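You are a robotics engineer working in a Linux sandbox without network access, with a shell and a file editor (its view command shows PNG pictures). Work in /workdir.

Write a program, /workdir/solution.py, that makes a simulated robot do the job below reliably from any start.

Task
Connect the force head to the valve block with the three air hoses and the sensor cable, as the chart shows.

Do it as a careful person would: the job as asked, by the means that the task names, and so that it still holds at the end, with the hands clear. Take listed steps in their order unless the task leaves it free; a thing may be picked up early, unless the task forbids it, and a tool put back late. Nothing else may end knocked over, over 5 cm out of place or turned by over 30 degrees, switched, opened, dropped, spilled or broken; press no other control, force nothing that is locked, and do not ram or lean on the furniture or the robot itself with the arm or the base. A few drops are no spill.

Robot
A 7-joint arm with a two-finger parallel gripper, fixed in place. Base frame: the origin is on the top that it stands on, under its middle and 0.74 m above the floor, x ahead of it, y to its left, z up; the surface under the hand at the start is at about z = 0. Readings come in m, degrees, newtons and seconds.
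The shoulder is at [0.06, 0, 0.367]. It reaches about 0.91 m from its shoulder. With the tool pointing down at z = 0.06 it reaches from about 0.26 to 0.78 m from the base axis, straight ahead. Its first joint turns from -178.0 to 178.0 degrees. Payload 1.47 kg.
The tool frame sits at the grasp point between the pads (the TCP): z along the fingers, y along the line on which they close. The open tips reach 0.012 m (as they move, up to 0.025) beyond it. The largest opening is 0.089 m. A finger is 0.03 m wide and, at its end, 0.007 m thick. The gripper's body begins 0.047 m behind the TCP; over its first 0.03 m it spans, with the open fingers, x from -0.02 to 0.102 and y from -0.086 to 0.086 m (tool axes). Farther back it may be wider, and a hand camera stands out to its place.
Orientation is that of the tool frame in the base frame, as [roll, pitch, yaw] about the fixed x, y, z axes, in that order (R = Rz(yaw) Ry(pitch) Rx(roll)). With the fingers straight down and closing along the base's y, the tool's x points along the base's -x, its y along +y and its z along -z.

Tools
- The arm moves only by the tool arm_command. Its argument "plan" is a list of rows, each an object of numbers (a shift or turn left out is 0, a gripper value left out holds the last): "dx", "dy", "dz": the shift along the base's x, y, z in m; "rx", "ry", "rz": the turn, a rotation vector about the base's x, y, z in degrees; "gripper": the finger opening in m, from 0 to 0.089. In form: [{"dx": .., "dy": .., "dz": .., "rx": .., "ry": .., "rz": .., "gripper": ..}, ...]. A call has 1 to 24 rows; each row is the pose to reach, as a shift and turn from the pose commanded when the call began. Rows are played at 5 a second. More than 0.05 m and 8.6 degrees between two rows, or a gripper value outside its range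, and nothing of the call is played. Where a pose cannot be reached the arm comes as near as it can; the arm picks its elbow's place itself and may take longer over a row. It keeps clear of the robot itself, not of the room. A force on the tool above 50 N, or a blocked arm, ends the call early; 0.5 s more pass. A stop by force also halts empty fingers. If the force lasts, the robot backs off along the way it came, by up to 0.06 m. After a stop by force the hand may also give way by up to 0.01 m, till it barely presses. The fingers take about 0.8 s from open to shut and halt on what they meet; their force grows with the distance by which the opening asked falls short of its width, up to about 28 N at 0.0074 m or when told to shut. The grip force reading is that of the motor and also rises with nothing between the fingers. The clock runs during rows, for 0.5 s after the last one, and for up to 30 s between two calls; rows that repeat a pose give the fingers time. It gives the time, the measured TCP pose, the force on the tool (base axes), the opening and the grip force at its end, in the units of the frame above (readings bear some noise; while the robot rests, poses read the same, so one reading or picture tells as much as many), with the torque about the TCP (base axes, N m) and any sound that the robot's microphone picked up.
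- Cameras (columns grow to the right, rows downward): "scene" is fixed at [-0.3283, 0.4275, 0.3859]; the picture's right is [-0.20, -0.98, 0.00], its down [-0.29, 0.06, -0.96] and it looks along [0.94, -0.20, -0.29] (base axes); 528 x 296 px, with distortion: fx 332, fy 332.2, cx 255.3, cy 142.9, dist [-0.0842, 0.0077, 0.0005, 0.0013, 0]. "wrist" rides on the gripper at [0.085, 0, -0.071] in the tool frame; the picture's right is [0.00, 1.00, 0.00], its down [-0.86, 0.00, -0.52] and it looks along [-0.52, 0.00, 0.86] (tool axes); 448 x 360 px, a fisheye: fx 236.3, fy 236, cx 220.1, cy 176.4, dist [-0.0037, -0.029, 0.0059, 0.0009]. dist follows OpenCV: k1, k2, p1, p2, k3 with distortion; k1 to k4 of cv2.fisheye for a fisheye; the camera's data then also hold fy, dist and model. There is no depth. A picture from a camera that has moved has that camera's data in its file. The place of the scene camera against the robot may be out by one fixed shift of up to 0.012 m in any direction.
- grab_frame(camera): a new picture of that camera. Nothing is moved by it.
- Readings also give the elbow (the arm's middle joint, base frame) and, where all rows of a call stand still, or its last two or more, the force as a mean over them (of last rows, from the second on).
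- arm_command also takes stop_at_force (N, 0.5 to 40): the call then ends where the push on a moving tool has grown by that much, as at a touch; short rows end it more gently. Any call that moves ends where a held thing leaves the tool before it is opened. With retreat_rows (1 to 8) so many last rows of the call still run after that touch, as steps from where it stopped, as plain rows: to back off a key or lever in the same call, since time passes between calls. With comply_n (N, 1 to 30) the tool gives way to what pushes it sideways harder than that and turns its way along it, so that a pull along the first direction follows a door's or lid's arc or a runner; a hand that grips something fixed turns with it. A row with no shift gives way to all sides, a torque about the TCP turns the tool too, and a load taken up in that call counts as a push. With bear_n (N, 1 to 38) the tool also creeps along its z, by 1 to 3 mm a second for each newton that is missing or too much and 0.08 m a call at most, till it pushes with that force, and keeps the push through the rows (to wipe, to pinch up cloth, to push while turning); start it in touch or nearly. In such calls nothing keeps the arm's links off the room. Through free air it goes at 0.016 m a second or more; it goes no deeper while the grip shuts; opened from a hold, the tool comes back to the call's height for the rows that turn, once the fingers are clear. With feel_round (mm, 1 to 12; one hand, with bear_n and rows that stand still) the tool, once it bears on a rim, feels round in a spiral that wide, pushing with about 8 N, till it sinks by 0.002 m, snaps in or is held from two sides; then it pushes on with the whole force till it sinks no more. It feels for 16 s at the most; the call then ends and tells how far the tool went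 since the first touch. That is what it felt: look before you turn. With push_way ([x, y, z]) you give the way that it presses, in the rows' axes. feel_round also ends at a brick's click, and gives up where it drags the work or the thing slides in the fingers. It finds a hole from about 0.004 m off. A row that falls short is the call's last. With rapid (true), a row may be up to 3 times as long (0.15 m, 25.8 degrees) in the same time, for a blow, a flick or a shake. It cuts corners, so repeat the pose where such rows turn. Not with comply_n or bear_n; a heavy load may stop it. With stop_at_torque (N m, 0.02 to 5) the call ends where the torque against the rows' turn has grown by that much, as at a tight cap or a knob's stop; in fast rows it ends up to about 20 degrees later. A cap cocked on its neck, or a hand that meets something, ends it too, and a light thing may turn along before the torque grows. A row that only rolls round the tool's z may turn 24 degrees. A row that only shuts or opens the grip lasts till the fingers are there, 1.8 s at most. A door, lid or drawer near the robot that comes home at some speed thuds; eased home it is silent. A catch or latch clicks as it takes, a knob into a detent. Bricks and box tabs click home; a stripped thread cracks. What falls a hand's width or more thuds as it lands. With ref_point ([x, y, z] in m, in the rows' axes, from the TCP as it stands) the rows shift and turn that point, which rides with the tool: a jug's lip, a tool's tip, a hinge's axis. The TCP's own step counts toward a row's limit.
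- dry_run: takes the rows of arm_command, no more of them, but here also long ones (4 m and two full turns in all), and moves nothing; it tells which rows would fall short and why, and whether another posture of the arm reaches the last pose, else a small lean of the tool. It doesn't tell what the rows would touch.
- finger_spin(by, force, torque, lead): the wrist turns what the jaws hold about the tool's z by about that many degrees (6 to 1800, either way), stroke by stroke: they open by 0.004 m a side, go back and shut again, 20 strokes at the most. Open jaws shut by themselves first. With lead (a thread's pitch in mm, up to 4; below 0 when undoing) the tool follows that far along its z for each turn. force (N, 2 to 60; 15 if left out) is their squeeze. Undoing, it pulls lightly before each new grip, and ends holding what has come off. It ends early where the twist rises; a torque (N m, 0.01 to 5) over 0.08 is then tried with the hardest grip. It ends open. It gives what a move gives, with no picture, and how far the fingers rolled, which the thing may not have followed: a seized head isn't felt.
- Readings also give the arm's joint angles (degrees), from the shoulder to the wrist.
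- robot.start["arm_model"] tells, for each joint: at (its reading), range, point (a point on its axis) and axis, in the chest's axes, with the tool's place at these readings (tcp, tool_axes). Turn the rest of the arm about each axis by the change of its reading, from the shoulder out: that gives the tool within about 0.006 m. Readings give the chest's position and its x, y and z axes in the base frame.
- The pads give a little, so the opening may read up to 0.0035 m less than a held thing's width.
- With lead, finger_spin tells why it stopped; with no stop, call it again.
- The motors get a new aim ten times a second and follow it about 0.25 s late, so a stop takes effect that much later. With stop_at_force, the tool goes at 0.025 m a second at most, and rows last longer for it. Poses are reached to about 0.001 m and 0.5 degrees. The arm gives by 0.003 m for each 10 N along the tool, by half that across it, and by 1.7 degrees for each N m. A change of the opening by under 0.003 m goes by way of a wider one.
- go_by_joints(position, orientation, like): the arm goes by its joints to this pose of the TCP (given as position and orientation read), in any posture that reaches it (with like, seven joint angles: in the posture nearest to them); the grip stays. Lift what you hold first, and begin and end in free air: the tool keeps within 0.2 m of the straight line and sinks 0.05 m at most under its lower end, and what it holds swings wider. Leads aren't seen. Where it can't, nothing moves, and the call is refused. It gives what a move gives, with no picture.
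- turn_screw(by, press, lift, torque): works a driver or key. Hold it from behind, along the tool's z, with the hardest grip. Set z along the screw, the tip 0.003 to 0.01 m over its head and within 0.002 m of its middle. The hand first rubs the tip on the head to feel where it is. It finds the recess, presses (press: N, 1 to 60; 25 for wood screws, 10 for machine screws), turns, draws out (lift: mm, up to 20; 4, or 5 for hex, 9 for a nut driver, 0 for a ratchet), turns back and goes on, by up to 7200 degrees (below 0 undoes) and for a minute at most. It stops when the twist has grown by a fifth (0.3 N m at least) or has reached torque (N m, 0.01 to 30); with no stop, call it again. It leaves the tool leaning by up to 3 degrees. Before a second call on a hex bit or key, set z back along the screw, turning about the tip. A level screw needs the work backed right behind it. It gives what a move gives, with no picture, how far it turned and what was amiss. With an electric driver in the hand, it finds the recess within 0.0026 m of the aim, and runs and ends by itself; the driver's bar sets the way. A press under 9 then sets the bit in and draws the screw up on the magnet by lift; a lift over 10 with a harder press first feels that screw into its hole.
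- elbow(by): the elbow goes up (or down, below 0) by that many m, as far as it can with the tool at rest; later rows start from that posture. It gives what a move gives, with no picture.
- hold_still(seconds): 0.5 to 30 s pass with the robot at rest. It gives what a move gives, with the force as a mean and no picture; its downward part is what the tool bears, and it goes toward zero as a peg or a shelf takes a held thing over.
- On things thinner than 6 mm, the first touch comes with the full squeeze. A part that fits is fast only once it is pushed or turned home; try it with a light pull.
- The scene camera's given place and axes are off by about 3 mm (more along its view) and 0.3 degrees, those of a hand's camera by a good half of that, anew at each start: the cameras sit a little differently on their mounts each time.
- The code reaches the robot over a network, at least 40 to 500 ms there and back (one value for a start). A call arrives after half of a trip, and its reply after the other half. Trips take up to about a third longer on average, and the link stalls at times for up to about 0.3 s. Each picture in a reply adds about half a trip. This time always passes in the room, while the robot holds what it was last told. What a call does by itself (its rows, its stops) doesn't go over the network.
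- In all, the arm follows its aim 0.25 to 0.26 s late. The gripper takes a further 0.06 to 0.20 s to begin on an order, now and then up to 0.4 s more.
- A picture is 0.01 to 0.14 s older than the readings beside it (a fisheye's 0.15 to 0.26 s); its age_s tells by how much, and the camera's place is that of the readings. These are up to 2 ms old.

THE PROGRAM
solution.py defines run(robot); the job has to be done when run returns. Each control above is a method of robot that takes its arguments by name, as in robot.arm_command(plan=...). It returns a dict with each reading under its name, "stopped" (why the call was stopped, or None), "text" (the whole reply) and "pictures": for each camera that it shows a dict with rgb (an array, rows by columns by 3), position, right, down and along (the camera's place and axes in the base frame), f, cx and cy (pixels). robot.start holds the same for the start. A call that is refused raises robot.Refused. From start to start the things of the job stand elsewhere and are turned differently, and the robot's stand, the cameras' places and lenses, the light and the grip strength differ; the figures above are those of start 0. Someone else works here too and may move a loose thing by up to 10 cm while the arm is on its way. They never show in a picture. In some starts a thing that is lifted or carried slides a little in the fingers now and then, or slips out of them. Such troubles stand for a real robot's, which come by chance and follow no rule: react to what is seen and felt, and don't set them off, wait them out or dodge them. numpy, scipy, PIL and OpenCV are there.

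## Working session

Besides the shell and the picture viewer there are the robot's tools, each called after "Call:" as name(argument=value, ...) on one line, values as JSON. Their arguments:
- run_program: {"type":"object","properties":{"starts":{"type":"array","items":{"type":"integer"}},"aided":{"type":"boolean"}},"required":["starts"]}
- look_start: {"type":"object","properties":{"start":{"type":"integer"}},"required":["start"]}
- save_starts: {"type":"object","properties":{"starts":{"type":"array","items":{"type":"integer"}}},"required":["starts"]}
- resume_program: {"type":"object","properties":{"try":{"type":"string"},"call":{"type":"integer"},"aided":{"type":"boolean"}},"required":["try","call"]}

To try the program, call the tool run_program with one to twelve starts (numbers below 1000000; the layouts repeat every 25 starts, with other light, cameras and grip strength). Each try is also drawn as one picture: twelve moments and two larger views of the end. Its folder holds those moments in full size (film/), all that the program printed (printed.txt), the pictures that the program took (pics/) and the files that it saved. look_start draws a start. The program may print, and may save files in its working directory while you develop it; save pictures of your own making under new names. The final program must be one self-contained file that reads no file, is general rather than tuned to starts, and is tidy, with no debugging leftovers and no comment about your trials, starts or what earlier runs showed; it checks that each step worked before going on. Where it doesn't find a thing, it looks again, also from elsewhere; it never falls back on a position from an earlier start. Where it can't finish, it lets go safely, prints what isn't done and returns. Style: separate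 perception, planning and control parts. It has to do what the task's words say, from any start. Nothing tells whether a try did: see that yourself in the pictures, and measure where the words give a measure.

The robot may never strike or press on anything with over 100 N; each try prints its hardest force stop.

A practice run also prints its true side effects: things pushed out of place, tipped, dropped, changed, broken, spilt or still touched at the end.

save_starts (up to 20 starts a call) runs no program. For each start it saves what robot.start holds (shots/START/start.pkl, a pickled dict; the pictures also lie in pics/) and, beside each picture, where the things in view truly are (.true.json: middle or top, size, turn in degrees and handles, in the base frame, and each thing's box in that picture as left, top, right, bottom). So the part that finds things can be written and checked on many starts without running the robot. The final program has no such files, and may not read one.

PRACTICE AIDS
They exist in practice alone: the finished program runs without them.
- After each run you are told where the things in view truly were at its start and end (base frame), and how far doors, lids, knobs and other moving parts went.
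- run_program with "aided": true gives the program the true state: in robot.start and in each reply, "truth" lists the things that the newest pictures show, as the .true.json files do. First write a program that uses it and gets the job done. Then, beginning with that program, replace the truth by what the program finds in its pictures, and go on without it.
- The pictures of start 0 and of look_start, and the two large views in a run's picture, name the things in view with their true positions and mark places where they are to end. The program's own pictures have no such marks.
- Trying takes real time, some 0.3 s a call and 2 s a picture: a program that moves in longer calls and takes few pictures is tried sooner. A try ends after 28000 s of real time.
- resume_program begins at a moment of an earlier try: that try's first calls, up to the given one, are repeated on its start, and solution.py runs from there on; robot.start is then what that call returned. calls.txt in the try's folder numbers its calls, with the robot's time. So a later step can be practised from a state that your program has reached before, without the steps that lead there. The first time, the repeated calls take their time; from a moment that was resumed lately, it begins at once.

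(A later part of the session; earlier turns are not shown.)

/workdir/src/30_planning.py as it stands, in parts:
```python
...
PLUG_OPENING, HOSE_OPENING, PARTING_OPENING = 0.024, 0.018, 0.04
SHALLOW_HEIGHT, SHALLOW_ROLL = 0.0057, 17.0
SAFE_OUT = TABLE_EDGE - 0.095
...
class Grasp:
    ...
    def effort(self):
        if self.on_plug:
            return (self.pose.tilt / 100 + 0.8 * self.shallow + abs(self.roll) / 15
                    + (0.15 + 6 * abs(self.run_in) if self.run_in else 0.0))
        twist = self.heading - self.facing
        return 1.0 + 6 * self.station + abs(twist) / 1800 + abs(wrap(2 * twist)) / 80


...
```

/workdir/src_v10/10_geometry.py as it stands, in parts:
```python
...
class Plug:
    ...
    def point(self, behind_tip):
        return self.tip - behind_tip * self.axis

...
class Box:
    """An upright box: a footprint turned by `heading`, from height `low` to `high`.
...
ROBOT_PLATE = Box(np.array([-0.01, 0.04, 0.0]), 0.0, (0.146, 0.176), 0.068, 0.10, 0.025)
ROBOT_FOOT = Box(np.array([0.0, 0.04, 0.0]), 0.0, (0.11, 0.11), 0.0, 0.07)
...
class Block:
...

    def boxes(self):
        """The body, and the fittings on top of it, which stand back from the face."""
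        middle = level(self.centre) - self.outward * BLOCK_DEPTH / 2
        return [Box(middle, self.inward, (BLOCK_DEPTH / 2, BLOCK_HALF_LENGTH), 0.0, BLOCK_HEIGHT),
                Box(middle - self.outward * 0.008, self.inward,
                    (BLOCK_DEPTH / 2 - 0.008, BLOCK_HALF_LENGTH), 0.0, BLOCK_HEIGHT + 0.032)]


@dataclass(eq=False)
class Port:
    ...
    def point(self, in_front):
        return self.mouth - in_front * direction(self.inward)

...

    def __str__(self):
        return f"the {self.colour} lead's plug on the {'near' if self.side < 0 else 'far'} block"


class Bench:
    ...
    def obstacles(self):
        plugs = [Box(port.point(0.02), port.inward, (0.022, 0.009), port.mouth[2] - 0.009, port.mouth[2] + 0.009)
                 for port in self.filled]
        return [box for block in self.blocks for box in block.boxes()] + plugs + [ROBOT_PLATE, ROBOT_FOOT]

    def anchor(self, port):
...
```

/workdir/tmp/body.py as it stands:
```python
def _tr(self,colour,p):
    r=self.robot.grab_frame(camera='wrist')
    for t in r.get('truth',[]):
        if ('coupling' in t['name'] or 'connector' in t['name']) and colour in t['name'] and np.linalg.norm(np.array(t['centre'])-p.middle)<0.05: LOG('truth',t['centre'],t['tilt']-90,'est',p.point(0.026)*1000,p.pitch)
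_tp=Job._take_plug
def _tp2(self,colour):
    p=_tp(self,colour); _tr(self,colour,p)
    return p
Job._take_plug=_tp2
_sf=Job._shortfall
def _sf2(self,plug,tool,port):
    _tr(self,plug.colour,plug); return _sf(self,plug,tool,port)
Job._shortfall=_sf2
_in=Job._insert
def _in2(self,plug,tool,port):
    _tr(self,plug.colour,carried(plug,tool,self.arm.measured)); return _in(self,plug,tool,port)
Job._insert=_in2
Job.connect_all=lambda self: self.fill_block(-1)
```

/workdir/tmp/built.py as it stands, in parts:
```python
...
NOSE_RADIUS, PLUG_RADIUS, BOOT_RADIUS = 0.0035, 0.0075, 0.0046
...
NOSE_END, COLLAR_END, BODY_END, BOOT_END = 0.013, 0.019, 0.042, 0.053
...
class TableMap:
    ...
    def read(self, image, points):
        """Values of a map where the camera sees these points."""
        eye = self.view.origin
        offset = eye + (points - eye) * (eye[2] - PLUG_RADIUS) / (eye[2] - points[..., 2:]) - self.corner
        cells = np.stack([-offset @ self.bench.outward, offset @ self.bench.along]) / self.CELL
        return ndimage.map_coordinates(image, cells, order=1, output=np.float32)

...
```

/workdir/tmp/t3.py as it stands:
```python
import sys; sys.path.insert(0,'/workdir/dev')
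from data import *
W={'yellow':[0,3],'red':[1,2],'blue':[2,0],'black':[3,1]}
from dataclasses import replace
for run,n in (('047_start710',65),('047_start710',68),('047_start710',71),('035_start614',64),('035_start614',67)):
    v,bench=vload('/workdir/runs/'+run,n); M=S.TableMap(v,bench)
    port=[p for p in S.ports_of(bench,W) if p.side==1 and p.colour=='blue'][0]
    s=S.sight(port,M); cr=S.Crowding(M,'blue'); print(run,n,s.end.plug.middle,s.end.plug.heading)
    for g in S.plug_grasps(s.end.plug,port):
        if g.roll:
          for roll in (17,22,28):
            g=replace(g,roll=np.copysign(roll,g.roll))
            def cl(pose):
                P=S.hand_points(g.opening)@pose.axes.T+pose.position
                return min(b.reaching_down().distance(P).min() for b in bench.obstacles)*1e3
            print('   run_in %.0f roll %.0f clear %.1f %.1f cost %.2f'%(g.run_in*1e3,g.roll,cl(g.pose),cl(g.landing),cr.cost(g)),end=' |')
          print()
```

```bash
cd /workdir && python - <<'E'
p='src/10_geometry.py'; s=open(p).read()
def rep(old,new):
    global s
    assert s.count(old)==1,old; s=s.replace(old,new)
rep('''        plugs = [Box(port.point(0.02), port.inward, (0.022, 0.009), port.mouth[2] - 0.009, port.mouth[2] + 0.009)
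                 for port in self.filled]
        return [box for block in self.blocks for box in block.boxes()] + plugs + [ROBOT_PLATE, ROBOT_FOOT]
''','''        return [box for thing in (*self.blocks, *self.filled) for box in thing.boxes()] + [ROBOT_PLATE, ROBOT_FOOT]
''')
rep('''    def __str__(self):
        return f"the {self.colour}''','''    def boxes(self):
        """The body and the boot of a plug that is home."""
        return [Box(self.point((start + end) / 2 - NOSE_END), self.inward, ((end - start) / 2, radius),
                    self.mouth[2] - radius, self.mouth[2] + radius, berth)
                for start, end, radius, berth in ((NOSE_END, BODY_END, PLUG_RADIUS + 0.0015, 0.002),
                                                  (BODY_END, BOOT_END, BOOT_RADIUS + 0.0015, 0.002))]

    def __str__(self):
        return f"the {self.colour}''')
open(p,'w').write(s)
E
sed -i 's/(17,22,28)/(17,20,24)/' tmp/t3.py; python tmp/t3.py
```

```text
047_start710 65 [0.6463 0.1741 0.0075] -29.412306701954435
   run_in 0 roll -17 clear 5.7 5.7 cost 5.19 |   run_in 0 roll -20 clear 8.5 8.5 cost 5.39 |   run_in 0 roll -24 clear 12.1 12.1 cost 5.66 |
   run_in -8 roll -17 clear 5.7 6.2 cost 6.38 |   run_in -8 roll -20 clear 8.5 8.8 cost 6.58 |   run_in -8 roll -24 clear 12.1 12.6 cost 6.85 |
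   run_in 10 roll -17 clear 5.7 5.1 cost 3.55 |   run_in 10 roll -20 clear 8.5 8.2 cost 3.75 |   run_in 10 roll -24 clear 12.1 12.4 cost 4.02 |
   run_in 20 roll -17 clear 5.7 5.9 cost 3.25 |   run_in 20 roll -20 clear 8.5 7.9 cost 3.45 |   run_in 20 roll -24 clear 12.1 11.7 cost 3.72 |
   run_in 30 roll -17 clear 5.7 5.7 cost 3.35 |   run_in 30 roll -20 clear 8.5 8.5 cost 3.55 |   run_in 30 roll -24 clear 12.1 12.1 cost 3.81 |
047_start710 68 [0.647  0.1637 0.0075] -42.45007159870664
   run_in 0 roll -17 clear 0.9 0.9 cost 5.04 |   run_in 0 roll -20 clear 2.7 2.7 cost 5.24 |   run_in 0 roll -24 clear 4.4 4.4 cost 5.51 |
   run_in -8 roll -17 clear 0.9 -0.3 cost 6.76 |   run_in -8 roll -20 clear 2.7 2.0 cost 6.96 |   run_in -8 roll -24 clear 4.4 4.7 cost 7.23 |
   run_in 10 roll -17 clear 0.9 0.9 cost 4.40 |   run_in 10 roll -20 clear 2.7 2.1 cost 4.60 |   run_in 10 roll -24 clear 4.4 3.0 cost 4.87 |
   run_in 20 roll -17 clear 0.9 0.3 cost 3.36 |   run_in 20 roll -20 clear 2.7 2.8 cost 3.56 |   run_in 20 roll -24 clear 4.4 3.2 cost 3.83 |
   run_in 30 roll -17 clear 0.9 -6.0 cost 3.12 |   run_in 30 roll -20 clear 2.7 -2.8 cost 3.32 |   run_in 30 roll -24 clear 4.4 1.5 cost 3.59 |
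047_start710 71 [0.6353 0.1562 0.0075] -50.45144436260006
   run_in 0 roll -17 clear -5.2 -5.2 cost 4.39 |   run_in 0 roll -20 clear -5.3 -5.3 cost 4.59 |   run_in 0 roll -24 clear -5.2 -5.2 cost 4.86 |
   run_in -8 roll -17 clear -5.2 0.6 cost 4.58 |   run_in -8 roll -20 clear -5.3 0.6 cost 4.78 |   run_in -8 roll -24 clear -5.2 0.8 cost 5.05 |
   run_in 10 roll -17 clear -5.2 -5.8 cost 4.62 |   run_in 10 roll -20 clear -5.3 -4.4 cost 4.82 |   run_in 10 roll -24 clear -5.2 -4.3 cost 5.08 |
   run_in 20 roll -17 clear -5.2 -6.5 cost 4.69 |   run_in 20 roll -20 clear -5.3 -4.8 cost 4.89 |   run_in 20 roll -24 clear -5.2 -4.4 cost 5.16 |
   run_in 30 roll -17 clear -5.2 -13.9 cost 3.50 |   run_in 30 roll -20 clear -5.3 -11.1 cost 3.70 |   run_in 30 roll -24 clear -5.2 -7.4 cost 3.97 |
035_start614 64 [0.6428 0.1699 0.0075] -27.381215868346544
   run_in 0 roll -17 clear 4.6 4.6 cost 4.82 |   run_in 0 roll -20 clear 6.3 6.3 cost 5.02 |   run_in 0 roll -24 clear 8.5 8.5 cost 5.28 |
   run_in -8 roll -17 clear 4.6 1.9 cost 4.96 |   run_in -8 roll -20 clear 6.3 4.8 cost 5.16 |   run_in -8 roll -24 clear 8.5 8.6 cost 5.43 |
   run_in 10 roll -17 clear 4.6 1.0 cost 4.93 |   run_in 10 roll -20 clear 6.3 3.9 cost 5.13 |   run_in 10 roll -24 clear 8.5 8.1 cost 5.39 |
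   run_in 20 roll -17 clear 4.6 2.7 cost 3.49 |   run_in 20 roll -20 clear 6.3 5.7 cost 3.69 |   run_in 20 roll -24 clear 8.5 8.4 cost 3.96 |
   run_in 30 roll -17 clear 4.6 4.1 cost 3.53 |   run_in 30 roll -20 clear 6.3 6.3 cost 3.73 |   run_in 30 roll -24 clear 8.5 9.5 cost 3.99 |
035_start614 67 [0.6263 0.1431 0.0075] -51.025434731980624
   run_in 0 roll -17 clear -6.1 -6.1 cost 5.50 |   run_in 0 roll -20 clear -5.6 -5.6 cost 5.70 |   run_in 0 roll -24 clear -4.7 -4.7 cost 5.97 |
   run_in -8 roll -17 clear -6.1 -4.1 cost 6.54 |   run_in -8 roll -20 clear -5.6 -3.8 cost 6.74 |   run_in -8 roll -24 clear -4.7 -3.8 cost 7.01 |
   run_in 10 roll -17 clear -6.1 -11.8 cost 4.18 |   run_in 10 roll -20 clear -5.6 -9.1 cost 4.38 |   run_in 10 roll -24 clear -4.7 -8.9 cost 4.65 |
   run_in 20 roll -17 clear -6.1 -19.6 cost 3.38 |   run_in 20 roll -20 clear -5.6 -16.9 cost 3.58 |   run_in 20 roll -24 clear -4.7 -13.1 cost 3.85 |
   run_in 30 roll -17 clear -6.1 -24.3 cost 2.45 |   run_in 30 roll -20 clear -5.6 -21.8 cost 2.65 |   run_in 30 roll -24 clear -4.7 -18.5 cost 2.92 |
```

```bash
cd /workdir && sed -i 's/SHALLOW_HEIGHT, SHALLOW_ROLL = 0.0057, 17.0/SHALLOW_HEIGHT, SHALLOW_ROLL = 0.0057, 20.0/' src/30_planning.py && sed -i 's/abs(self.roll) \/ 15/abs(self.roll) \/ 18/' src/30_planning.py && V=1 python dev/t_step.py 3 1.5 047_710:65:1 047_710:68:1 035_614:64:1; python dev/res.py 047_710:65
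```

```text
   option blue 1.70 1.67 [] P(0.65 0.17 h-29) G(0.642 0.176 t0 h-29 s35 r20)shallowR G(0.731 0.200 t0 h-15 s35 r0)
047_710:65:1 -> ('blue', 'G(0.642 0.176 t0 h-29 s35 r20)shallowR', 'G(0.731 0.200 t0 h-15 s35 r0)', np.float64(1.67)) 1.7 0.8
   option blue 1.70 2.82 [] P(0.65 0.16 h-42) G(0.644 0.167 t0 h-42 s35 r10)shallowR G(0.731 0.200 t0 h-15 s35 r0)
047_710:68:1 -> ('blue', 'G(0.644 0.167 t0 h-42 s35 r10)shallowR', 'G(0.731 0.200 t0 h-15 s35 r0)', np.float64(2.82)) 1.7 0.8
   option blue 1.70 1.67 [] P(0.64 0.17 h-27) G(0.639 0.172 t0 h-27 s35 r20)shallowR G(0.729 0.200 t0 h-15 s35 r0)
035_614:64:1 -> ('blue', 'G(0.639 0.172 t0 h-27 s35 r20)shallowR', 'G(0.729 0.200 t0 h-15 s35 r0)', np.float64(1.67)) 1.7 0.8
resume at call 346 347 789.8 s grab_frame
```

Call:
resume_program(try="047_start710", call=346)

```text
start 710: the program ran to its end; ended at 887 s after 44 calls; force stops 0; side effects: none; picture: runs/048_start710/film.png
truly, at the start (base frame, m): red air hose middle [0.557, 0.308, 0.004]; red coupling middle [0.815, 0.325, 0.007], turned 90.0 degrees; red coupling middle [0.3, 0.292, 0.007], turned 89.0 degrees; blue air hose middle [0.382, 0.239, 0.004]; blue coupling middle [0.639, 0.228, 0.008], turned 174.0 degrees; blue coupling middle [0.124, 0.239, 0.007], turned 85.0 degrees; yellow sensor cable middle [0.552, 0.228, 0.003]; yellow connector middle [0.804, 0.284, 0.007], turned 97.0 degrees; yellow connector middle [0.3, 0.174, 0.007], turned 95.0 degrees; black air hose middle [0.415, 0.131, 0.004]; black coupling middle [0.157, 0.11, 0.007], turned 90.0 degrees
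truly, at the end (base frame, m): red air hose middle [0.492, 0.237, 0.037]; red coupling middle [0.589, 0.117, 0.055], turned -178.0 degrees; red coupling middle [0.361, 0.117, 0.055], turned 88.0 degrees; blue air hose middle [0.493, 0.222, 0.039]; blue coupling middle [0.672, 0.117, 0.055], turned -178.0 degrees; blue coupling middle [0.32, 0.117, 0.055], turned 177.0 degrees; yellow sensor cable middle [0.498, 0.225, 0.04]; yellow connector middle [0.547, 0.117, 0.055], turned 173.0 degrees; yellow connector middle [0.403, 0.117, 0.055], turned 56.0 degrees; black air hose middle [0.461, 0.216, 0.038]; black coupling middle [0.63, 0.117, 0.055], turned 180.0 degrees; black coupling middle [0.277, 0.117, 0.055], turned 180.0 degrees
Done: all four leads are connected as the chart shows.
```

```bash
cd /workdir; grep -v option runs/048_start710/log.txt | cut -c1-170 | head -20; grep -E "^---|force" runs/048_start710/replies.txt | sed -n 1,40p | cut -c1-130; python dev/res.py 035_614:64
```

```text
t791 v1 plan blue 1  G(0.642 0.176 t0 h-29 st0.035 f-29 r20)shallowR G(0.731 0.200 t0 h-15 st0.035 f-15 r0)
t797 v2 seen G(0.644 0.179 t0 h-33 st0.035 f-33 r30)shallowR 2.24 [16.30 54.40 10.10 64.00 -20.90 79.30 -120.90]
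t803 v2 down 0.21 0.0000 [-0.50 0.40 2.20]
t807 v3 astride -1.25 -10 0.71
t810 v3 grip [0.65 0.19 0.0295] 0.0159
t822 v3 carried True False 0.731 0.200 0.045 h-15 [-1.60 0.0000 0.10] 0.0159 True
t830 v4 plan blue 1  G(0.688 0.202 t0 h-13 st0.035 f-13 r50) None
t836 v5 seen G(0.688 0.205 t0 h-18 st0.035 f-18 r0) 0.0001 [3.50 51.00 21.50 74.00 -19.60 58.60 -138.50]
t843 v5 down 0.30 0.0000 [0.90 -0.50 0.90]
t845 v6 astride -0.66 -10 0.65
t848 v6 grip [0.69 0.21 0.0257] 0.0155
t854 v7 held [1.28 -0.11 0.17] 0 1.15 0.60 0.0155 [16.20 49.30 2.20 78.80 -13.40 55.90 -64.20]
t860 v7 short 1.41 0.20 0.0155
t861 v7 out 16.77
t866 v7 felt 9.65 [0.11 -9.65 0.15]
t870 v7 pushed 0.0137 True [0.47 -13.66 0.13] 7.90
t880 v8 sits blue -1 0.57 -1.09 1.62 [0.69 0.87 0.66]
t880 v8 sits yellow -1 0.49 -0.69 -0.27 [0.42 0.90 0.63]
t880 v8 sits red -1 0.56 -0.58 0.20 [0.74 0.82 0.67]
t880 v8 sits black -1 0.72 -0.46 0.96 [0.73 0.92 0.79]
--- 0.636 0.274 0.220 h-90 0.089 {}
wrist_force: [-0.1, 0.5, -0.2]
mean force: [0.19, -0.17, -0.03]
finger_force: 0.0
--- 0.647 0.184 0.150 h-29 0.024 {}
wrist_force: [-0.5, 0.5, -0.6]
mean force: [0.28, -0.06, -0.07]
finger_force: 0.0
--- 0.674 0.170 0.054 h-33 None {}
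wrist_force: [-0.3, 0.5, -0.5]
finger_force: 0.0
--- 0.674 0.170 0.034 h-33 None {'stop_at_force': 5}
wrist_force: [0.3, 0.5, 0.3]
finger_force: 0.1
--- 0.674 0.170 0.029 h-33 None {'stop_at_force': 3}
wrist_force: [-0.5, 0.4, 2.2]
finger_force: 0.0
--- 0.674 0.170 0.030 h-33 None {}
wrist_force: [-0.2, -0.6, 0.8]
finger_force: 0.1
--- 0.649 0.186 0.030 h-33 None {'stop_at_force': 8}
wrist_force: [1.1, -0.2, 0.0]
finger_force: 0.0
--- 0.649 0.186 0.030 h-33 None {}
wrist_force: [0.4, -0.1, -0.4]
mean force: [0.06, -0.2, 0.03]
finger_force: 0.0
--- 0.649 0.186 0.030 h-33 0.0 {}
wrist_force: [0.8, 0.2, 0.0]
mean force: [-0.1, -0.01, 0.21]
finger_force: 27.7
--- 0.731 0.200 0.045 h-15 None {'stop_at_force': 8}
wrist_force: [-1.6, 0.0, 0.1]
finger_force: 27.7
--- 0.731 0.200 0.029 h-15 None {'stop_at_force': 4}
wrist_force: [-0.7, 0.1, 0.0]
finger_force: 27.6
stopped in row 4: the force on the tool changed by as much as was asked; the commanded pose now lies on the row's line, as far alo
--- 0.731 0.200 0.032 h-15 0.024 {}
wrist_force: [0.8, -0.1, 0.6]
resume at call 340 341 764.9 s grab_frame
```

```bash
cd /workdir && cp -r src src_v11 && ls && wc -l src/* && cat dev/mk.sh && cat dev/res.py
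```

```text
__pycache__
dev
pics
runs
shots
solution.py
src
src_v1
src_v10
src_v11
src_v2
src_v3
src_v4
src_v5
src_v6
src_v7
src_v8
src_v9
start0
tmp
   44 src/00_head.py
  259 src/10_geometry.py
  100 src/20_view.py
  109 src/21_sockets.py
  113 src/22_chart.py
  338 src/23_leads.py
  488 src/30_planning.py
  133 src/40_arm.py
  363 src/50_job.py
 1947 total
cd /workdir && cat src/*.py dev/log.py > solution.py && python -m pyflakes solution.py 2>/dev/null; python -c "import solution"
# res.py run:view [body.py] -> solution.py that goes on from the state at that view; prints the call number
import sys,pickle,glob,os,numpy as np
r,n=sys.argv[1].split(':'); n=int(n); run='/workdir/runs/'+r.replace('_','_start')
d=pickle.load(open(f'{run}/v{n:03d}.pkl','rb'))
def lit(x): return 'np.array(%r)'%x.tolist() if isinstance(x,np.ndarray) else repr(float(x)) if isinstance(x,np.floating) else repr(x)
src=''.join(open(f).read() for f in sorted(glob.glob('/workdir/src/*.py')))+open('/workdir/dev/log.py').read()
src+=f'''
def _survey(self):
    self.arm.mount = {lit(d['mount'])}
    self.arm.pose = Pose(np.zeros(3), {lit(d['tool']['heading'])}); self.arm.pose = self.arm.measured
    self.bench = Bench([{', '.join('Block(%s, %s)'%(lit(b['centre']),lit(b['inward'])) for b in d['blocks'])}])
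    self.ports = ports_of(self.bench, {{'yellow':[0,3],'red':[1,2],'blue':[2,0],'black':[3,1]}})
    self.bench.filled = {{p for p in self.ports if (p.colour, p.side) in {[(p['colour'],p['side']) for p in d['filled']]}}}
Job.survey = _survey
'''
if len(sys.argv)>2: src+=open(sys.argv[2]).read()
open('/workdir/solution.py','w').write(src)
L=[l for l in open(run+'/calls.txt') if 'grab_frame' in l]
print('resume at call',int(L[n-1].split()[0])-1,L[n-1])
```

```bash
cd /workdir && cat src/00_head.py src/10_geometry.py src/20_view.py src/21_sockets.py src/22_chart.py
```

```text
"""Hook a force head up to a valve block with three air hoses and a sensor cable.

The program has four parts: geometry, perception (pictures to places), planning
(places to poses) and control (poses to robot calls).  Lengths are in metres and
angles in degrees.  A "lead" is a hose or the cable, with a plug at each end.
"""
import functools
import itertools
from dataclasses import dataclass, field, replace

import cv2
import numpy as np
from scipy import ndimage, optimize
from scipy.spatial.transform import Rotation

COLOURS = ("yellow", "red", "blue", "black")
UP = np.array([0.0, 0.0, 1.0])

# Sizes of the equipment.
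SOCKET_PITCH = 0.042
SOCKET_HEIGHT = 0.055
RING_RADII = (0.0062, 0.0105)
BLOCK_HALF_LENGTH = 0.094
BLOCK_DEPTH = 0.095
BLOCK_HEIGHT = 0.11
TABLE_EDGE, TABLE_END = 0.305, 0.6  # in front of the blocks, and along them from their middle
HOSE_RADIUS = 0.003
HOSE_LENGTH = 0.47
NOSE_RADIUS, PLUG_RADIUS, BOOT_RADIUS = 0.0035, 0.0075, 0.0046
PLUG_AREA = 0.00065
# Where each part of a plug ends, measured back from the tip of its nose.
NOSE_END, COLLAR_END, BODY_END, BOOT_END = 0.013, 0.019, 0.042, 0.053
BODY_MIDDLE = (COLLAR_END + BODY_END) / 2

# Sizes of the robot.
SHOULDER = np.array([0.06, 0.0, 0.367])
WRIST_REACH, HAND_LENGTH = 0.715, 0.205
CAMERA_IN_TOOL = np.array([0.085, 0.0, -0.071])
CAMERA_LEAN = 31.1
FINGER_REACH = 0.025
FINGER_HALF_WIDTH = 0.015
FINGER_THICKNESS = 0.007
WIDE_OPEN = 0.089


# ============================================================================
# Geometry
# ============================================================================

def direction(heading):
    """The level unit vector with this heading, or one for each of an array of headings."""
    angle = np.radians(heading)
    return np.stack([np.cos(angle), np.sin(angle), np.zeros_like(angle)], axis=-1)


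def heading_of(vector):
    return float(np.degrees(np.arctan2(vector[1], vector[0])))


def wrap(angle, about=0.0):
    """The same angle, within half a turn of `about`."""
    return (angle - about + 180.0) % 360.0 - 180.0 + about


def level(point, z=0.0):
    return np.asarray(point) * [1.0, 1.0, 0.0] + z * UP


def turned(vectors, angles):
    """Level vectors, turned about the vertical."""
    return vectors[..., :1] * direction(angles) + vectors[..., 1:2] * direction(angles + 90)


def plane_grid(corner, across, down, columns, rows):
    """A rows x columns array of points, one step `across` per column and `down` per row."""
    i, j = np.meshgrid(np.arange(columns), np.arange(rows))
    return corner + i[..., None] * np.asarray(across) + j[..., None] * np.asarray(down)


def filled(corners, count):
    """`count` points on each line between two corners of a solid."""
    first, second = np.triu_indices(len(corners), 1)
    return np.linspace(corners[first], corners[second], count).reshape(-1, 3)


@dataclass
class Pose:
    """A pose of the tool.

    The hand's camera looks toward `heading`.  `tilt` leans the fingers from straight
    down toward the heading and `roll` leans them toward the left of it.  Headings are
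    not wrapped, so they also tell which way round the wrist turns.
    """
    position: np.ndarray
    heading: float
    tilt: float = 0.0
    roll: float = 0.0

    @property
    def axes(self):
        turn = Rotation.from_euler("ZXY", [self.heading, self.roll, -self.tilt], degrees=True)
        return turn.as_matrix() @ np.diag([-1.0, 1.0, -1.0])

    @property
    def fingertips(self):
        return self.position + FINGER_REACH * self.axes[:, 2]

    def at(self, position):
        return Pose(np.asarray(position, float), self.heading, self.tilt, self.roll)

    def shifted(self, shift):
        return self.at(self.position + shift)

    def raised_to(self, z):
        return self.at(level(self.position, z))

    def toward(self, other, share):
        def mix(a, b):
            return a + (b - a) * share
        return Pose(mix(self.position, other.position), mix(self.heading, other.heading),
                    mix(self.tilt, other.tilt), mix(self.roll, other.roll))


@dataclass
class Plug:
    """A plug whose nose points toward `heading`, and upward by `pitch`."""
    colour: str
    tip: np.ndarray
    heading: float
    pitch: float = 0.0
    score: float = 0.0

    @property
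    def axis(self):
        pitch = np.radians(self.pitch)
        return np.cos(pitch) * direction(self.heading) + np.sin(pitch) * UP

    def point(self, behind_tip):
        return self.tip - behind_tip * self.axis

    @property
    def middle(self):
        return self.point(BODY_MIDDLE)

    def resting(self):
        """The same plug, raised or lowered till it touches the table."""
        lowest = min(self.point(station)[2] - radius * np.cos(np.radians(self.pitch)) for station, radius in
                     ((0.0, NOSE_RADIUS), (NOSE_END, PLUG_RADIUS), (BODY_END, PLUG_RADIUS)))
        return replace(self, tip=self.tip - lowest * UP)

    def covers(self, points, margin):
        """Which points of the table lie under the plug, or within `margin` of it."""
        behind = (self.tip - points) @ direction(self.heading)
        radius = np.where(behind < NOSE_END, NOSE_RADIUS, PLUG_RADIUS)
        return ((np.abs((points - self.tip) @ direction(self.heading + 90)) < radius + margin)
                & (np.abs(behind - BOOT_END / 2) < BOOT_END / 2 + margin))


def hand_parts(opening):
    """The hand as convex clouds of points in the tool's frame: four finger parts, body, camera."""
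    def slab(*levels):
        return np.array([(x, y, z) for xs, ys, z in levels for x in xs for y in ys])
    parts = []
    for side in (-1, 1):
        def across(thickness):
            return side * opening / 2, side * (opening / 2 + thickness)
        narrow, wide = (-FINGER_HALF_WIDTH, FINGER_HALF_WIDTH), (-0.024, 0.024)
        parts += [slab((narrow, across(FINGER_THICKNESS), FINGER_REACH), (narrow, across(0.016), 0.0),
                       (narrow, across(0.016), -0.015)),
                  slab((narrow, across(0.016), -0.015), (narrow, across(0.041), -0.028),
                       (wide, across(0.053), -0.04), (wide, across(0.053), -0.065))]
    body, camera = ((-0.03, 0.03), (-0.066, 0.066)), ((0.0, 0.102), (-0.02, 0.02))
    return parts + [slab((*body, -0.06), (*body, -0.14)), slab((*camera, -0.047), (*camera, -0.1))]


@functools.lru_cache
def hand_points(opening):
    return np.unique(np.vstack([filled(part, 5) for part in hand_parts(opening)]).round(5), axis=0)


@dataclass
class Box:
    """An upright box: a footprint turned by `heading`, from height `low` to `high`.

    The hand keeps `berth` away from it.
    """
    centre: np.ndarray
    heading: float
    half_size: tuple
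    low: float
    high: float
    berth: float = 0.005

    def reaching_down(self):
        return replace(self, low=0.0)

    def corners(self):
        along, across = direction(self.heading), direction(self.heading + 90)
        return np.array([level(self.centre, z) + a * self.half_size[0] * along
                         + b * self.half_size[1] * across
                         for z in (self.low, self.high)
                         for a, b in ((-1, -1), (1, -1), (1, 1), (-1, 1))])

    def distance(self, points):
        """Distance of each point from the box; negative inside."""
        offset = points - self.centre
        beyond = np.stack([np.abs(offset @ direction(self.heading)) - self.half_size[0],
                           np.abs(offset @ direction(self.heading + 90)) - self.half_size[1],
                           np.maximum(self.low - points[..., 2], points[..., 2] - self.high)], -1)
        return np.linalg.norm(np.maximum(beyond, 0), axis=-1) + np.minimum(beyond.max(-1), 0)


ROBOT_PLATE = Box(np.array([-0.01, 0.04, 0.0]), 0.0, (0.146, 0.176), 0.068, 0.10, 0.025)
ROBOT_FOOT = Box(np.array([0.0, 0.04, 0.0]), 0.0, (0.11, 0.11), 0.0, 0.07)


@dataclass
class Block:
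    """A block with a row of four sockets; `inward` is the heading of a plug going in."""
    centre: np.ndarray
    inward: float

    @property
    def outward(self):
        return -direction(self.inward)

    @property
    def right(self):
        """To the right, for someone who faces the sockets."""
        return direction(self.inward - 90)

    def socket(self, index):
        return self.centre + (index - 1.5) * SOCKET_PITCH * self.right

    def boxes(self):
        """The body, and the fittings on top of it, which stand back from the face."""
        middle = level(self.centre) - self.outward * BLOCK_DEPTH / 2
        return [Box(middle, self.inward, (BLOCK_DEPTH / 2, BLOCK_HALF_LENGTH), 0.0, BLOCK_HEIGHT),
                Box(middle - self.outward * 0.008, self.inward,
                    (BLOCK_DEPTH / 2 - 0.008, BLOCK_HALF_LENGTH), 0.0, BLOCK_HEIGHT + 0.032)]


@dataclass(eq=False)
class Port:
    """A socket and the lead it is to take; `side` is -1 on the near block and 1 on the far one."""
    colour: str
    side: int
    mouth: np.ndarray
    inward: float

    def point(self, in_front):
        return self.mouth - in_front * direction(self.inward)

    @property
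    def hose_start(self):
        """Where the hose leaves a plug that is home."""
        return self.point(BOOT_END - NOSE_END)

    def boxes(self):
        """The body and the boot of a plug that is home."""
        return [Box(self.point((start + end) / 2 - NOSE_END), self.inward, ((end - start) / 2, radius),
                    self.mouth[2] - radius, self.mouth[2] + radius, berth)
                for start, end, radius, berth in ((NOSE_END, BODY_END, PLUG_RADIUS + 0.0015, 0.002),
                                                  (BODY_END, BOOT_END, BOOT_RADIUS + 0.0015, 0.002))]

    def __str__(self):
        return f"the {self.colour} lead's plug on the {'near' if self.side < 0 else 'far'} block"


class Bench:
    """The two blocks, their filled ports, and axes that run along them (u) and out from their faces (n)."""

    def __init__(self, blocks, filled=()):
        self.blocks, self.filled = blocks, set(filled)
        self.origin = level(np.mean([block.centre for block in blocks], axis=0))
        self.inward = float(np.mean([block.inward for block in blocks]))
        self.along = direction(self.inward + 90)
        self.outward = -direction(self.inward)

    @property
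    def obstacles(self):
        return [box for thing in (*self.blocks, *self.filled) for box in thing.boxes()] + [ROBOT_PLATE, ROBOT_FOOT]

    def anchor(self, port):
        """The other port of this port's lead, if that one is filled."""
        return next((other for other in self.filled if other.colour == port.colour), None)

    def hose_height(self, colour, places):
        """How high a lead would be at these places, as it sinks from its sockets to the table."""
        heights = [np.interp(np.linalg.norm(level(places - port.mouth), axis=-1), (0.07, 0.22), (port.mouth[2], 0))
                   for port in self.filled if port.colour == colour]
        lowest = SOCKET_HEIGHT / 2 if len(heights) == 2 else PLUG_RADIUS
        return np.max([np.full(places.shape[:-1], lowest), *heights], axis=0)

    def point(self, u, n, z=0.0):
        return self.origin + u * self.along + n * self.outward + z * UP

    def u(self, points):
        return (points - self.origin) @ self.along

    def n(self, points):
        return (points - self.origin) @ self.outward


# ============================================================================
# Perception
# ============================================================================

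class View:
    """A picture of the hand's fisheye camera, white-balanced, with its place in space.

    `mount` is the error of the camera's mount: a shift and a rotation vector in the
    camera's own axes.  `fingers` are the hand's parts that stand in the picture.
    """

    def __init__(self, picture, mount, fingers):
        self.fingers = fingers
        self.given_origin = np.array(picture["position"], float)
        axes = np.column_stack([picture["right"], picture["down"], picture["along"]])
        self.given_axes = Rotation.from_matrix(axes).as_matrix()
        self.focal = np.array([picture["f"], picture["fy"]])
        self.middle = np.array([picture["cx"], picture["cy"]])
        self.distortion = np.array(picture["dist"][:4], float)
        self.rgb = self._balanced(np.asarray(picture["rgb"], np.float32))
        self.remount(mount)

    def remount(self, mount):
        self.origin = self.given_origin + self.given_axes @ mount[:3]
        self.axes = self.given_axes @ Rotation.from_rotvec(mount[3:6]).as_matrix()

    @staticmethod
    def _balanced(rgb):
        """Scale the colours so that the grey table reads about (1, 1, 1)."""
        rows, columns = rgb.shape[:2]
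        pixels = rgb[:rows * 3 // 5:3, columns // 5:columns * 4 // 5:3].reshape(-1, 3) + 1
        grey = pixels[pixels.min(1) > 0.7 * pixels.max(1)]
        if len(grey) < 100:
            grey = pixels
        brightness = grey.sum(1)
        return rgb / np.median(grey[brightness >= np.median(brightness)], axis=0)

    def _stretch(self, angle):
        return np.polyval(np.r_[self.distortion[::-1], 1.0], angle ** 2)

    def project(self, points):
        local = (np.asarray(points) - self.origin) @ self.axes
        radius = np.hypot(local[..., 0], local[..., 1]) + 1e-12
        angle = np.minimum(np.arctan2(radius, local[..., 2]), 1.5)
        scale = angle * self._stretch(angle) / radius
        return local[..., :2] * scale[..., None] * self.focal + self.middle

    def rays(self, pixels):
        flat = (np.asarray(pixels, float) - self.middle) / self.focal
        radius = np.linalg.norm(flat, axis=-1, keepdims=True) + 1e-12
        angle = radius
        for _ in range(8):
            angle = radius / self._stretch(angle)
        return np.concatenate([flat / radius * np.sin(angle), np.cos(angle)], -1) @ self.axes.T

    def at_height(self, pixels, z):
        rays = self.rays(pixels)
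        return self.origin + rays * ((z - self.origin[2]) / rays[..., 2:])

    def sample(self, image, points, outside=0.0):
        """Values of an image of this view at a two-dimensional array of points."""
        where = self.project(points).astype(np.float32)
        return cv2.remap(image, where, None, cv2.INTER_LINEAR, borderValue=(outside,) * 3)

    def shows(self, points):
        """Which points lie inside the lens's circle and clear of the hand's body."""
        pixels = self.project(points)
        rows, columns = self.rgb.shape[:2]
        return ((pixels.min(-1) >= 1) & (pixels[..., 0] <= columns - 2)
                & (pixels[..., 1] <= rows * 0.86)
                & (np.linalg.norm((pixels - self.middle) / self.focal, axis=-1) < 0.98))

    def clear_of(self, solids):
        """The mask of the usable pixels that none of these convex clouds of points covers."""
        rows, columns = self.rgb.shape[:2]
        pixels = plane_grid(np.zeros(2), (1, 0), (0, 1), columns, rows)
        mask = self.shows(self.origin + self.rays(pixels)).astype(np.uint8)
        for solid in solids:
            points = filled(solid, 7)
            points = points[(points - self.origin) @ self.axes[:, 2] > 0]
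            if len(points):
                cv2.fillConvexPoly(mask, cv2.convexHull(self.project(points).round().astype(np.int32)), 0)
        return mask > 0


def peak_of(scores):
    """The highest score of a map and its (column, row), to a fraction of a cell.

    A peak on the map's edge is no peak: its place is None.
    """
    row, column = np.unravel_index(np.argmax(scores), scores.shape)
    if not (0 < row < scores.shape[0] - 1 and 0 < column < scores.shape[1] - 1):
        return scores[row, column], None

    def offset(before, top, after):
        return 0.5 * (before - after) / min(before - 2 * top + after, -1e-9)
    return scores[row, column], np.array([column + offset(*scores[row, column - 1:column + 2]),
                                          row + offset(*scores[row - 1:row + 2, column])])


# ---- Sockets ---------------------------------------------------------------

def goldness(rgb):
    """How strongly pixels are brass or yellow, whatever their brightness."""
    return (rgb[..., :2].min(-1) - rgb[..., 2]) / (rgb.mean(-1) + 0.15)


def find_blocks(view):
    """The two blocks, roughly, from their rows of four golden rings; None if not seen."""
    cell, size = 0.002, 480
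    corner = level(view.origin, SOCKET_HEIGHT) - cell * size / 2 * np.array([1, 1, 0])
    corner += 0.25 * level(view.axes[:, 2])
    grid = plane_grid(corner, (cell, 0, 0), (0, cell, 0), size, size)
    gold = view.sample(goldness(view.rgb), grid) * view.shows(grid)
    spots = cv2.GaussianBlur(gold, (0, 0), 2.5) - cv2.GaussianBlur(gold, (0, 0), 6.0)

    def spots_at(shift):
        move = np.float32([[1, 0, -shift[0] / cell], [0, 1, -shift[1] / cell]])
        return cv2.warpAffine(spots, move, (size, size))

    headings = np.arange(0.0, 180.0, 3.0)
    scores = []
    for heading in headings:
        step = SOCKET_PITCH * direction(heading)
        rings = np.min([spots_at(k * step) for k in (-1.5, -0.5, 0.5, 1.5)], axis=0)
        gaps = np.max([spots_at(k * step) for k in (-1, 0, 1)], axis=0)
        scores.append(rings - np.maximum(gaps, 0))
    scores = np.array(scores)

    blocks = []
    for _ in range(2):
        turn, row, column = np.unravel_index(np.argmax(scores), scores.shape)
        if scores[turn, row, column] < 0.012:
            return None
        centre, inward = grid[row, column], headings[turn] + 90
        if direction(inward) @ (centre - view.origin) < 0:
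            inward += 180
        blocks.append(Block(centre, wrap(inward, -90)))
        apart = np.linalg.norm(grid - centre, axis=-1)
        scores[:, (apart < 1.9 * BLOCK_HALF_LENGTH) | (apart > HOSE_LENGTH)] = 0
        scores[np.abs(wrap(2 * (headings - headings[turn]))) > 60] = 0
    return sorted(blocks, key=lambda block: np.linalg.norm(block.centre[:2]))


def face_patch(view, image, block, centre, half_width, half_height, cell):
    """A square-on picture of the block's face around `centre`; None if it is out of view."""
    columns, rows = round(half_width / cell), round(half_height / cell)
    corner = centre + cell * (rows * UP - columns * block.right)
    grid = plane_grid(corner, cell * block.right, -cell * UP, 2 * columns + 1, 2 * rows + 1)
    return view.sample(image, grid) if view.shows(grid).all() else None


def measure_rings(view, block, slack):
    """Pixels of the block's ring centres, by socket index, sought within `slack`."""
    cell, half = 0.0004, 0.0124
    steps = np.arange(-round(half / cell), round(half / cell) + 1) * cell
    radius = np.hypot(*np.meshgrid(steps, steps))
    ring = ((radius > RING_RADII[0]) & (radius < RING_RADII[1])).astype(np.float32)
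    ring = cv2.GaussianBlur(ring, (0, 0), 2.0)
    gold = goldness(view.rgb)
    found = {}
    for index in range(4):
        socket = block.socket(index)
        sight = view.origin - socket
        if np.linalg.norm(sight) > 0.4 or sight @ block.outward < 0.4 * np.linalg.norm(sight):
            continue
        patch = face_patch(view, gold, block, socket, half + slack, half + slack, cell)
        if patch is None:
            continue
        scores = cv2.matchTemplate(patch, ring, cv2.TM_CCOEFF_NORMED)
        score, place = peak_of(scores)
        if score > 0.7 and place is not None:
            across, down = (place - (len(scores) - 1) / 2) * cell
            found[index] = view.project(socket + across * block.right - down * UP)
    return found


def calibrate(views, blocks):
    """Fit the blocks' places and the camera's mount to the rings seen in all views.

    Returns the blocks, the mount, and for each block how many rings agree with the fit.
    """
    def blocks_of(values):
        return [Block(part[:3], np.degrees(part[3])) for part in values[6:].reshape(-1, 4)]

    def misfits(values, sightings):
        fitted = blocks_of(values)
        for view in views:
            view.remount(values[:6])
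        errors = [view.project(fitted[b].socket(index)) - pixel
                  for view, b, index, pixel in sightings]
        heights = [block.centre[2] - SOCKET_HEIGHT for block in fitted]
        return np.r_[np.ravel(errors) / 0.3, values[:3] / 0.002, values[3:6] / 0.003,
                     np.array(heights) / 0.003]

    values = np.concatenate([np.zeros(6)] + [np.r_[block.centre, np.radians(block.inward)]
                                             for block in blocks])
    for slack in (0.014, 0.006, 0.003):
        misfits(values, [])
        sightings = [(view, b, index, pixel)
                     for view in views for b, block in enumerate(blocks_of(values))
                     for index, pixel in measure_rings(view, block, slack).items()]
        values = optimize.least_squares(misfits, values, args=(sightings,), loss="soft_l1",
                                        x_scale=0.001).x
    errors = misfits(values, sightings)[:2 * len(sightings)].reshape(-1, 2)
    agreeing = [s[1] for s, error in zip(sightings, errors) if np.linalg.norm(error) < 4]
    return blocks_of(values), values[:6], [agreeing.count(b) for b in range(len(blocks))]


# ---- Chart and labels ------------------------------------------------------

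def colour_strength(rgb, colour):
    """About 1 on a lead or bar of this colour and about 0 on grey things."""
    red, green, blue = np.moveaxis(rgb, -1, 0)
    if colour == "black":
        return 1.4 * (1.0 - rgb.max(-1) - 2.0 * np.maximum(np.ptp(rgb, axis=-1) - 0.06, 0))
    excess = {"red": 1.1 * (red - np.maximum(green, blue) - 1.5 * np.abs(green - blue)),
              "blue": 1.2 * (blue - red),
              "yellow": 1.3 * (np.minimum(red, green) - blue)}[colour]
    return excess / (0.75 * rgb.max(-1) + 0.12)


def find_bars(image, colour):
    """Both ends, left one first, of each straight bar of this colour."""
    mask = (colour_strength(image, colour) > 0.5).astype(np.uint8)
    mask = cv2.morphologyEx(mask, cv2.MORPH_OPEN, cv2.getStructuringElement(cv2.MORPH_ELLIPSE, (5, 5)))
    count, labels, stats, _ = cv2.connectedComponentsWithStats(mask)
    bars = []
    for label in np.flatnonzero(stats[:, cv2.CC_STAT_AREA] > 300)[1:]:
        points = np.argwhere(labels == label)[:, ::-1].astype(float)
        middle = points.mean(0)
        _, spread, axes = np.linalg.svd(points - middle, full_matrices=False)
        along = axes[0] * np.sign(axes[0][0])
        reach = (points - middle) @ along
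        if spread[0] > 9 * spread[1]:
            bars.append(np.array([middle + reach.min() * along, middle + reach.max() * along]))
    return sorted(bars, key=lambda bar: -np.linalg.norm(bar[1] - bar[0]))[:4]


def word_shape(ink):
    """A word's picture stretched to a standard size, and its length to height; or None."""
    ink = cv2.GaussianBlur(ink, (0, 0), 1.0)
    ink = ink - np.median(ink[[0, -1]], axis=0).mean()
    if ink.max() < 0.06:
        return None
    rows, columns = np.nonzero(ink > 0.45 * np.percentile(ink[ink > 0.3 * ink.max()], 80))
    word = ink[rows.min():rows.max() + 1, columns.min():columns.max() + 1]
    ratio = word.shape[1] / word.shape[0]
    width = 96 if ratio > 2 else 16
    shape = cv2.resize(word, (width, 16), interpolation=cv2.INTER_AREA)
    shape = cv2.GaussianBlur(cv2.resize(shape, (96, 16)), (0, 0), 1.0 * 96 / width, sigmaY=1.0)
    shape -= shape.mean()
    return shape / (np.linalg.norm(shape) + 1e-9), ratio


def read_chart(view):
    """For each colour, the words in the boxes left and right of its bar; None if unread."""
    size, focal = 900, 480
    right, down, along = view.axes.T
    corner = view.origin + along + (right + down) * size / 2 / focal
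    image = view.sample(view.rgb, plane_grid(corner, -right / focal, -down / focal, size, size), 1.0)

    bar_length, row_pitch, margin = 400, 112, 300
    layout = np.float32([[(margin + x, row_pitch * (row + 1)) for x in (0, bar_length)]
                         for row in range(4)]).reshape(-1, 2)
    best = (4.0, None, None)
    for bars in itertools.product(*(find_bars(image, colour) for colour in COLOURS)):
        order = np.argsort([bar[:, 1].mean() for bar in bars])
        ends = np.float32([bars[k] for k in order]).reshape(-1, 2)
        warp, _ = cv2.findHomography(ends, layout)
        if warp is not None:
            error = np.abs(cv2.perspectiveTransform(ends[None], warp)[0] - layout).mean()
            best = min(best, (error, order, warp), key=lambda choice: choice[0])
    _, order, warp = best
    if warp is None:
        return None
    sheet = cv2.warpPerspective(image, warp, (bar_length + 2 * margin, 5 * row_pitch))
    ink = -sheet.mean(-1)
    chart = {}
    for row, k in enumerate(order):
        line = ink[row_pitch * (row + 1) - 44:row_pitch * (row + 1) + 22]
        chart[COLOURS[k]] = (word_shape(line[:, margin - 236:margin - 12]),
                             word_shape(line[:, margin + bar_length + 12:margin + bar_length + 236]))
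    return chart if all(all(words) for words in chart.values()) else None


def read_labels(view, block):
    """The words above the block's sockets; None if one of them cannot be made out."""
    words = []
    for index in range(4):
        patch = face_patch(view, view.rgb.mean(-1), block, block.socket(index) + 0.022 * UP,
                           SOCKET_PITCH / 2, 0.0085, 0.0002)
        if patch is None:
            return None
        face = np.median(patch[[0, -1]])
        light_on_dark = patch.mean() > face
        words.append(word_shape((patch - face) / face * (1 if light_on_dark else -1)))
    return words if all(words) else None


def likeness(word, other):
    return float(np.sum(word[0] * other[0])) - 0.5 * abs(np.log(word[1] / other[1]))


def match_wiring(chart, labels):
    """For each colour, its socket index on each block; None unless the match is clear."""
    wiring = {colour: [] for colour in COLOURS}
    columns = []
    for words in labels:
        choices = sorted(((sum(likeness(chart[colour][column], words[index])
                               for colour, index in zip(COLOURS, order)), column, order)
                          for column in (0, 1) for order in itertools.permutations(range(4))),
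                         reverse=True)
        score, column, order = choices[0]
        if score < 1.2 or score - choices[1][0] < 0.15:
            return None
        columns.append(column)
        for colour, index in zip(COLOURS, order):
            wiring[colour].append(index)
    return wiring if sorted(columns) == [0, 1] else None
```

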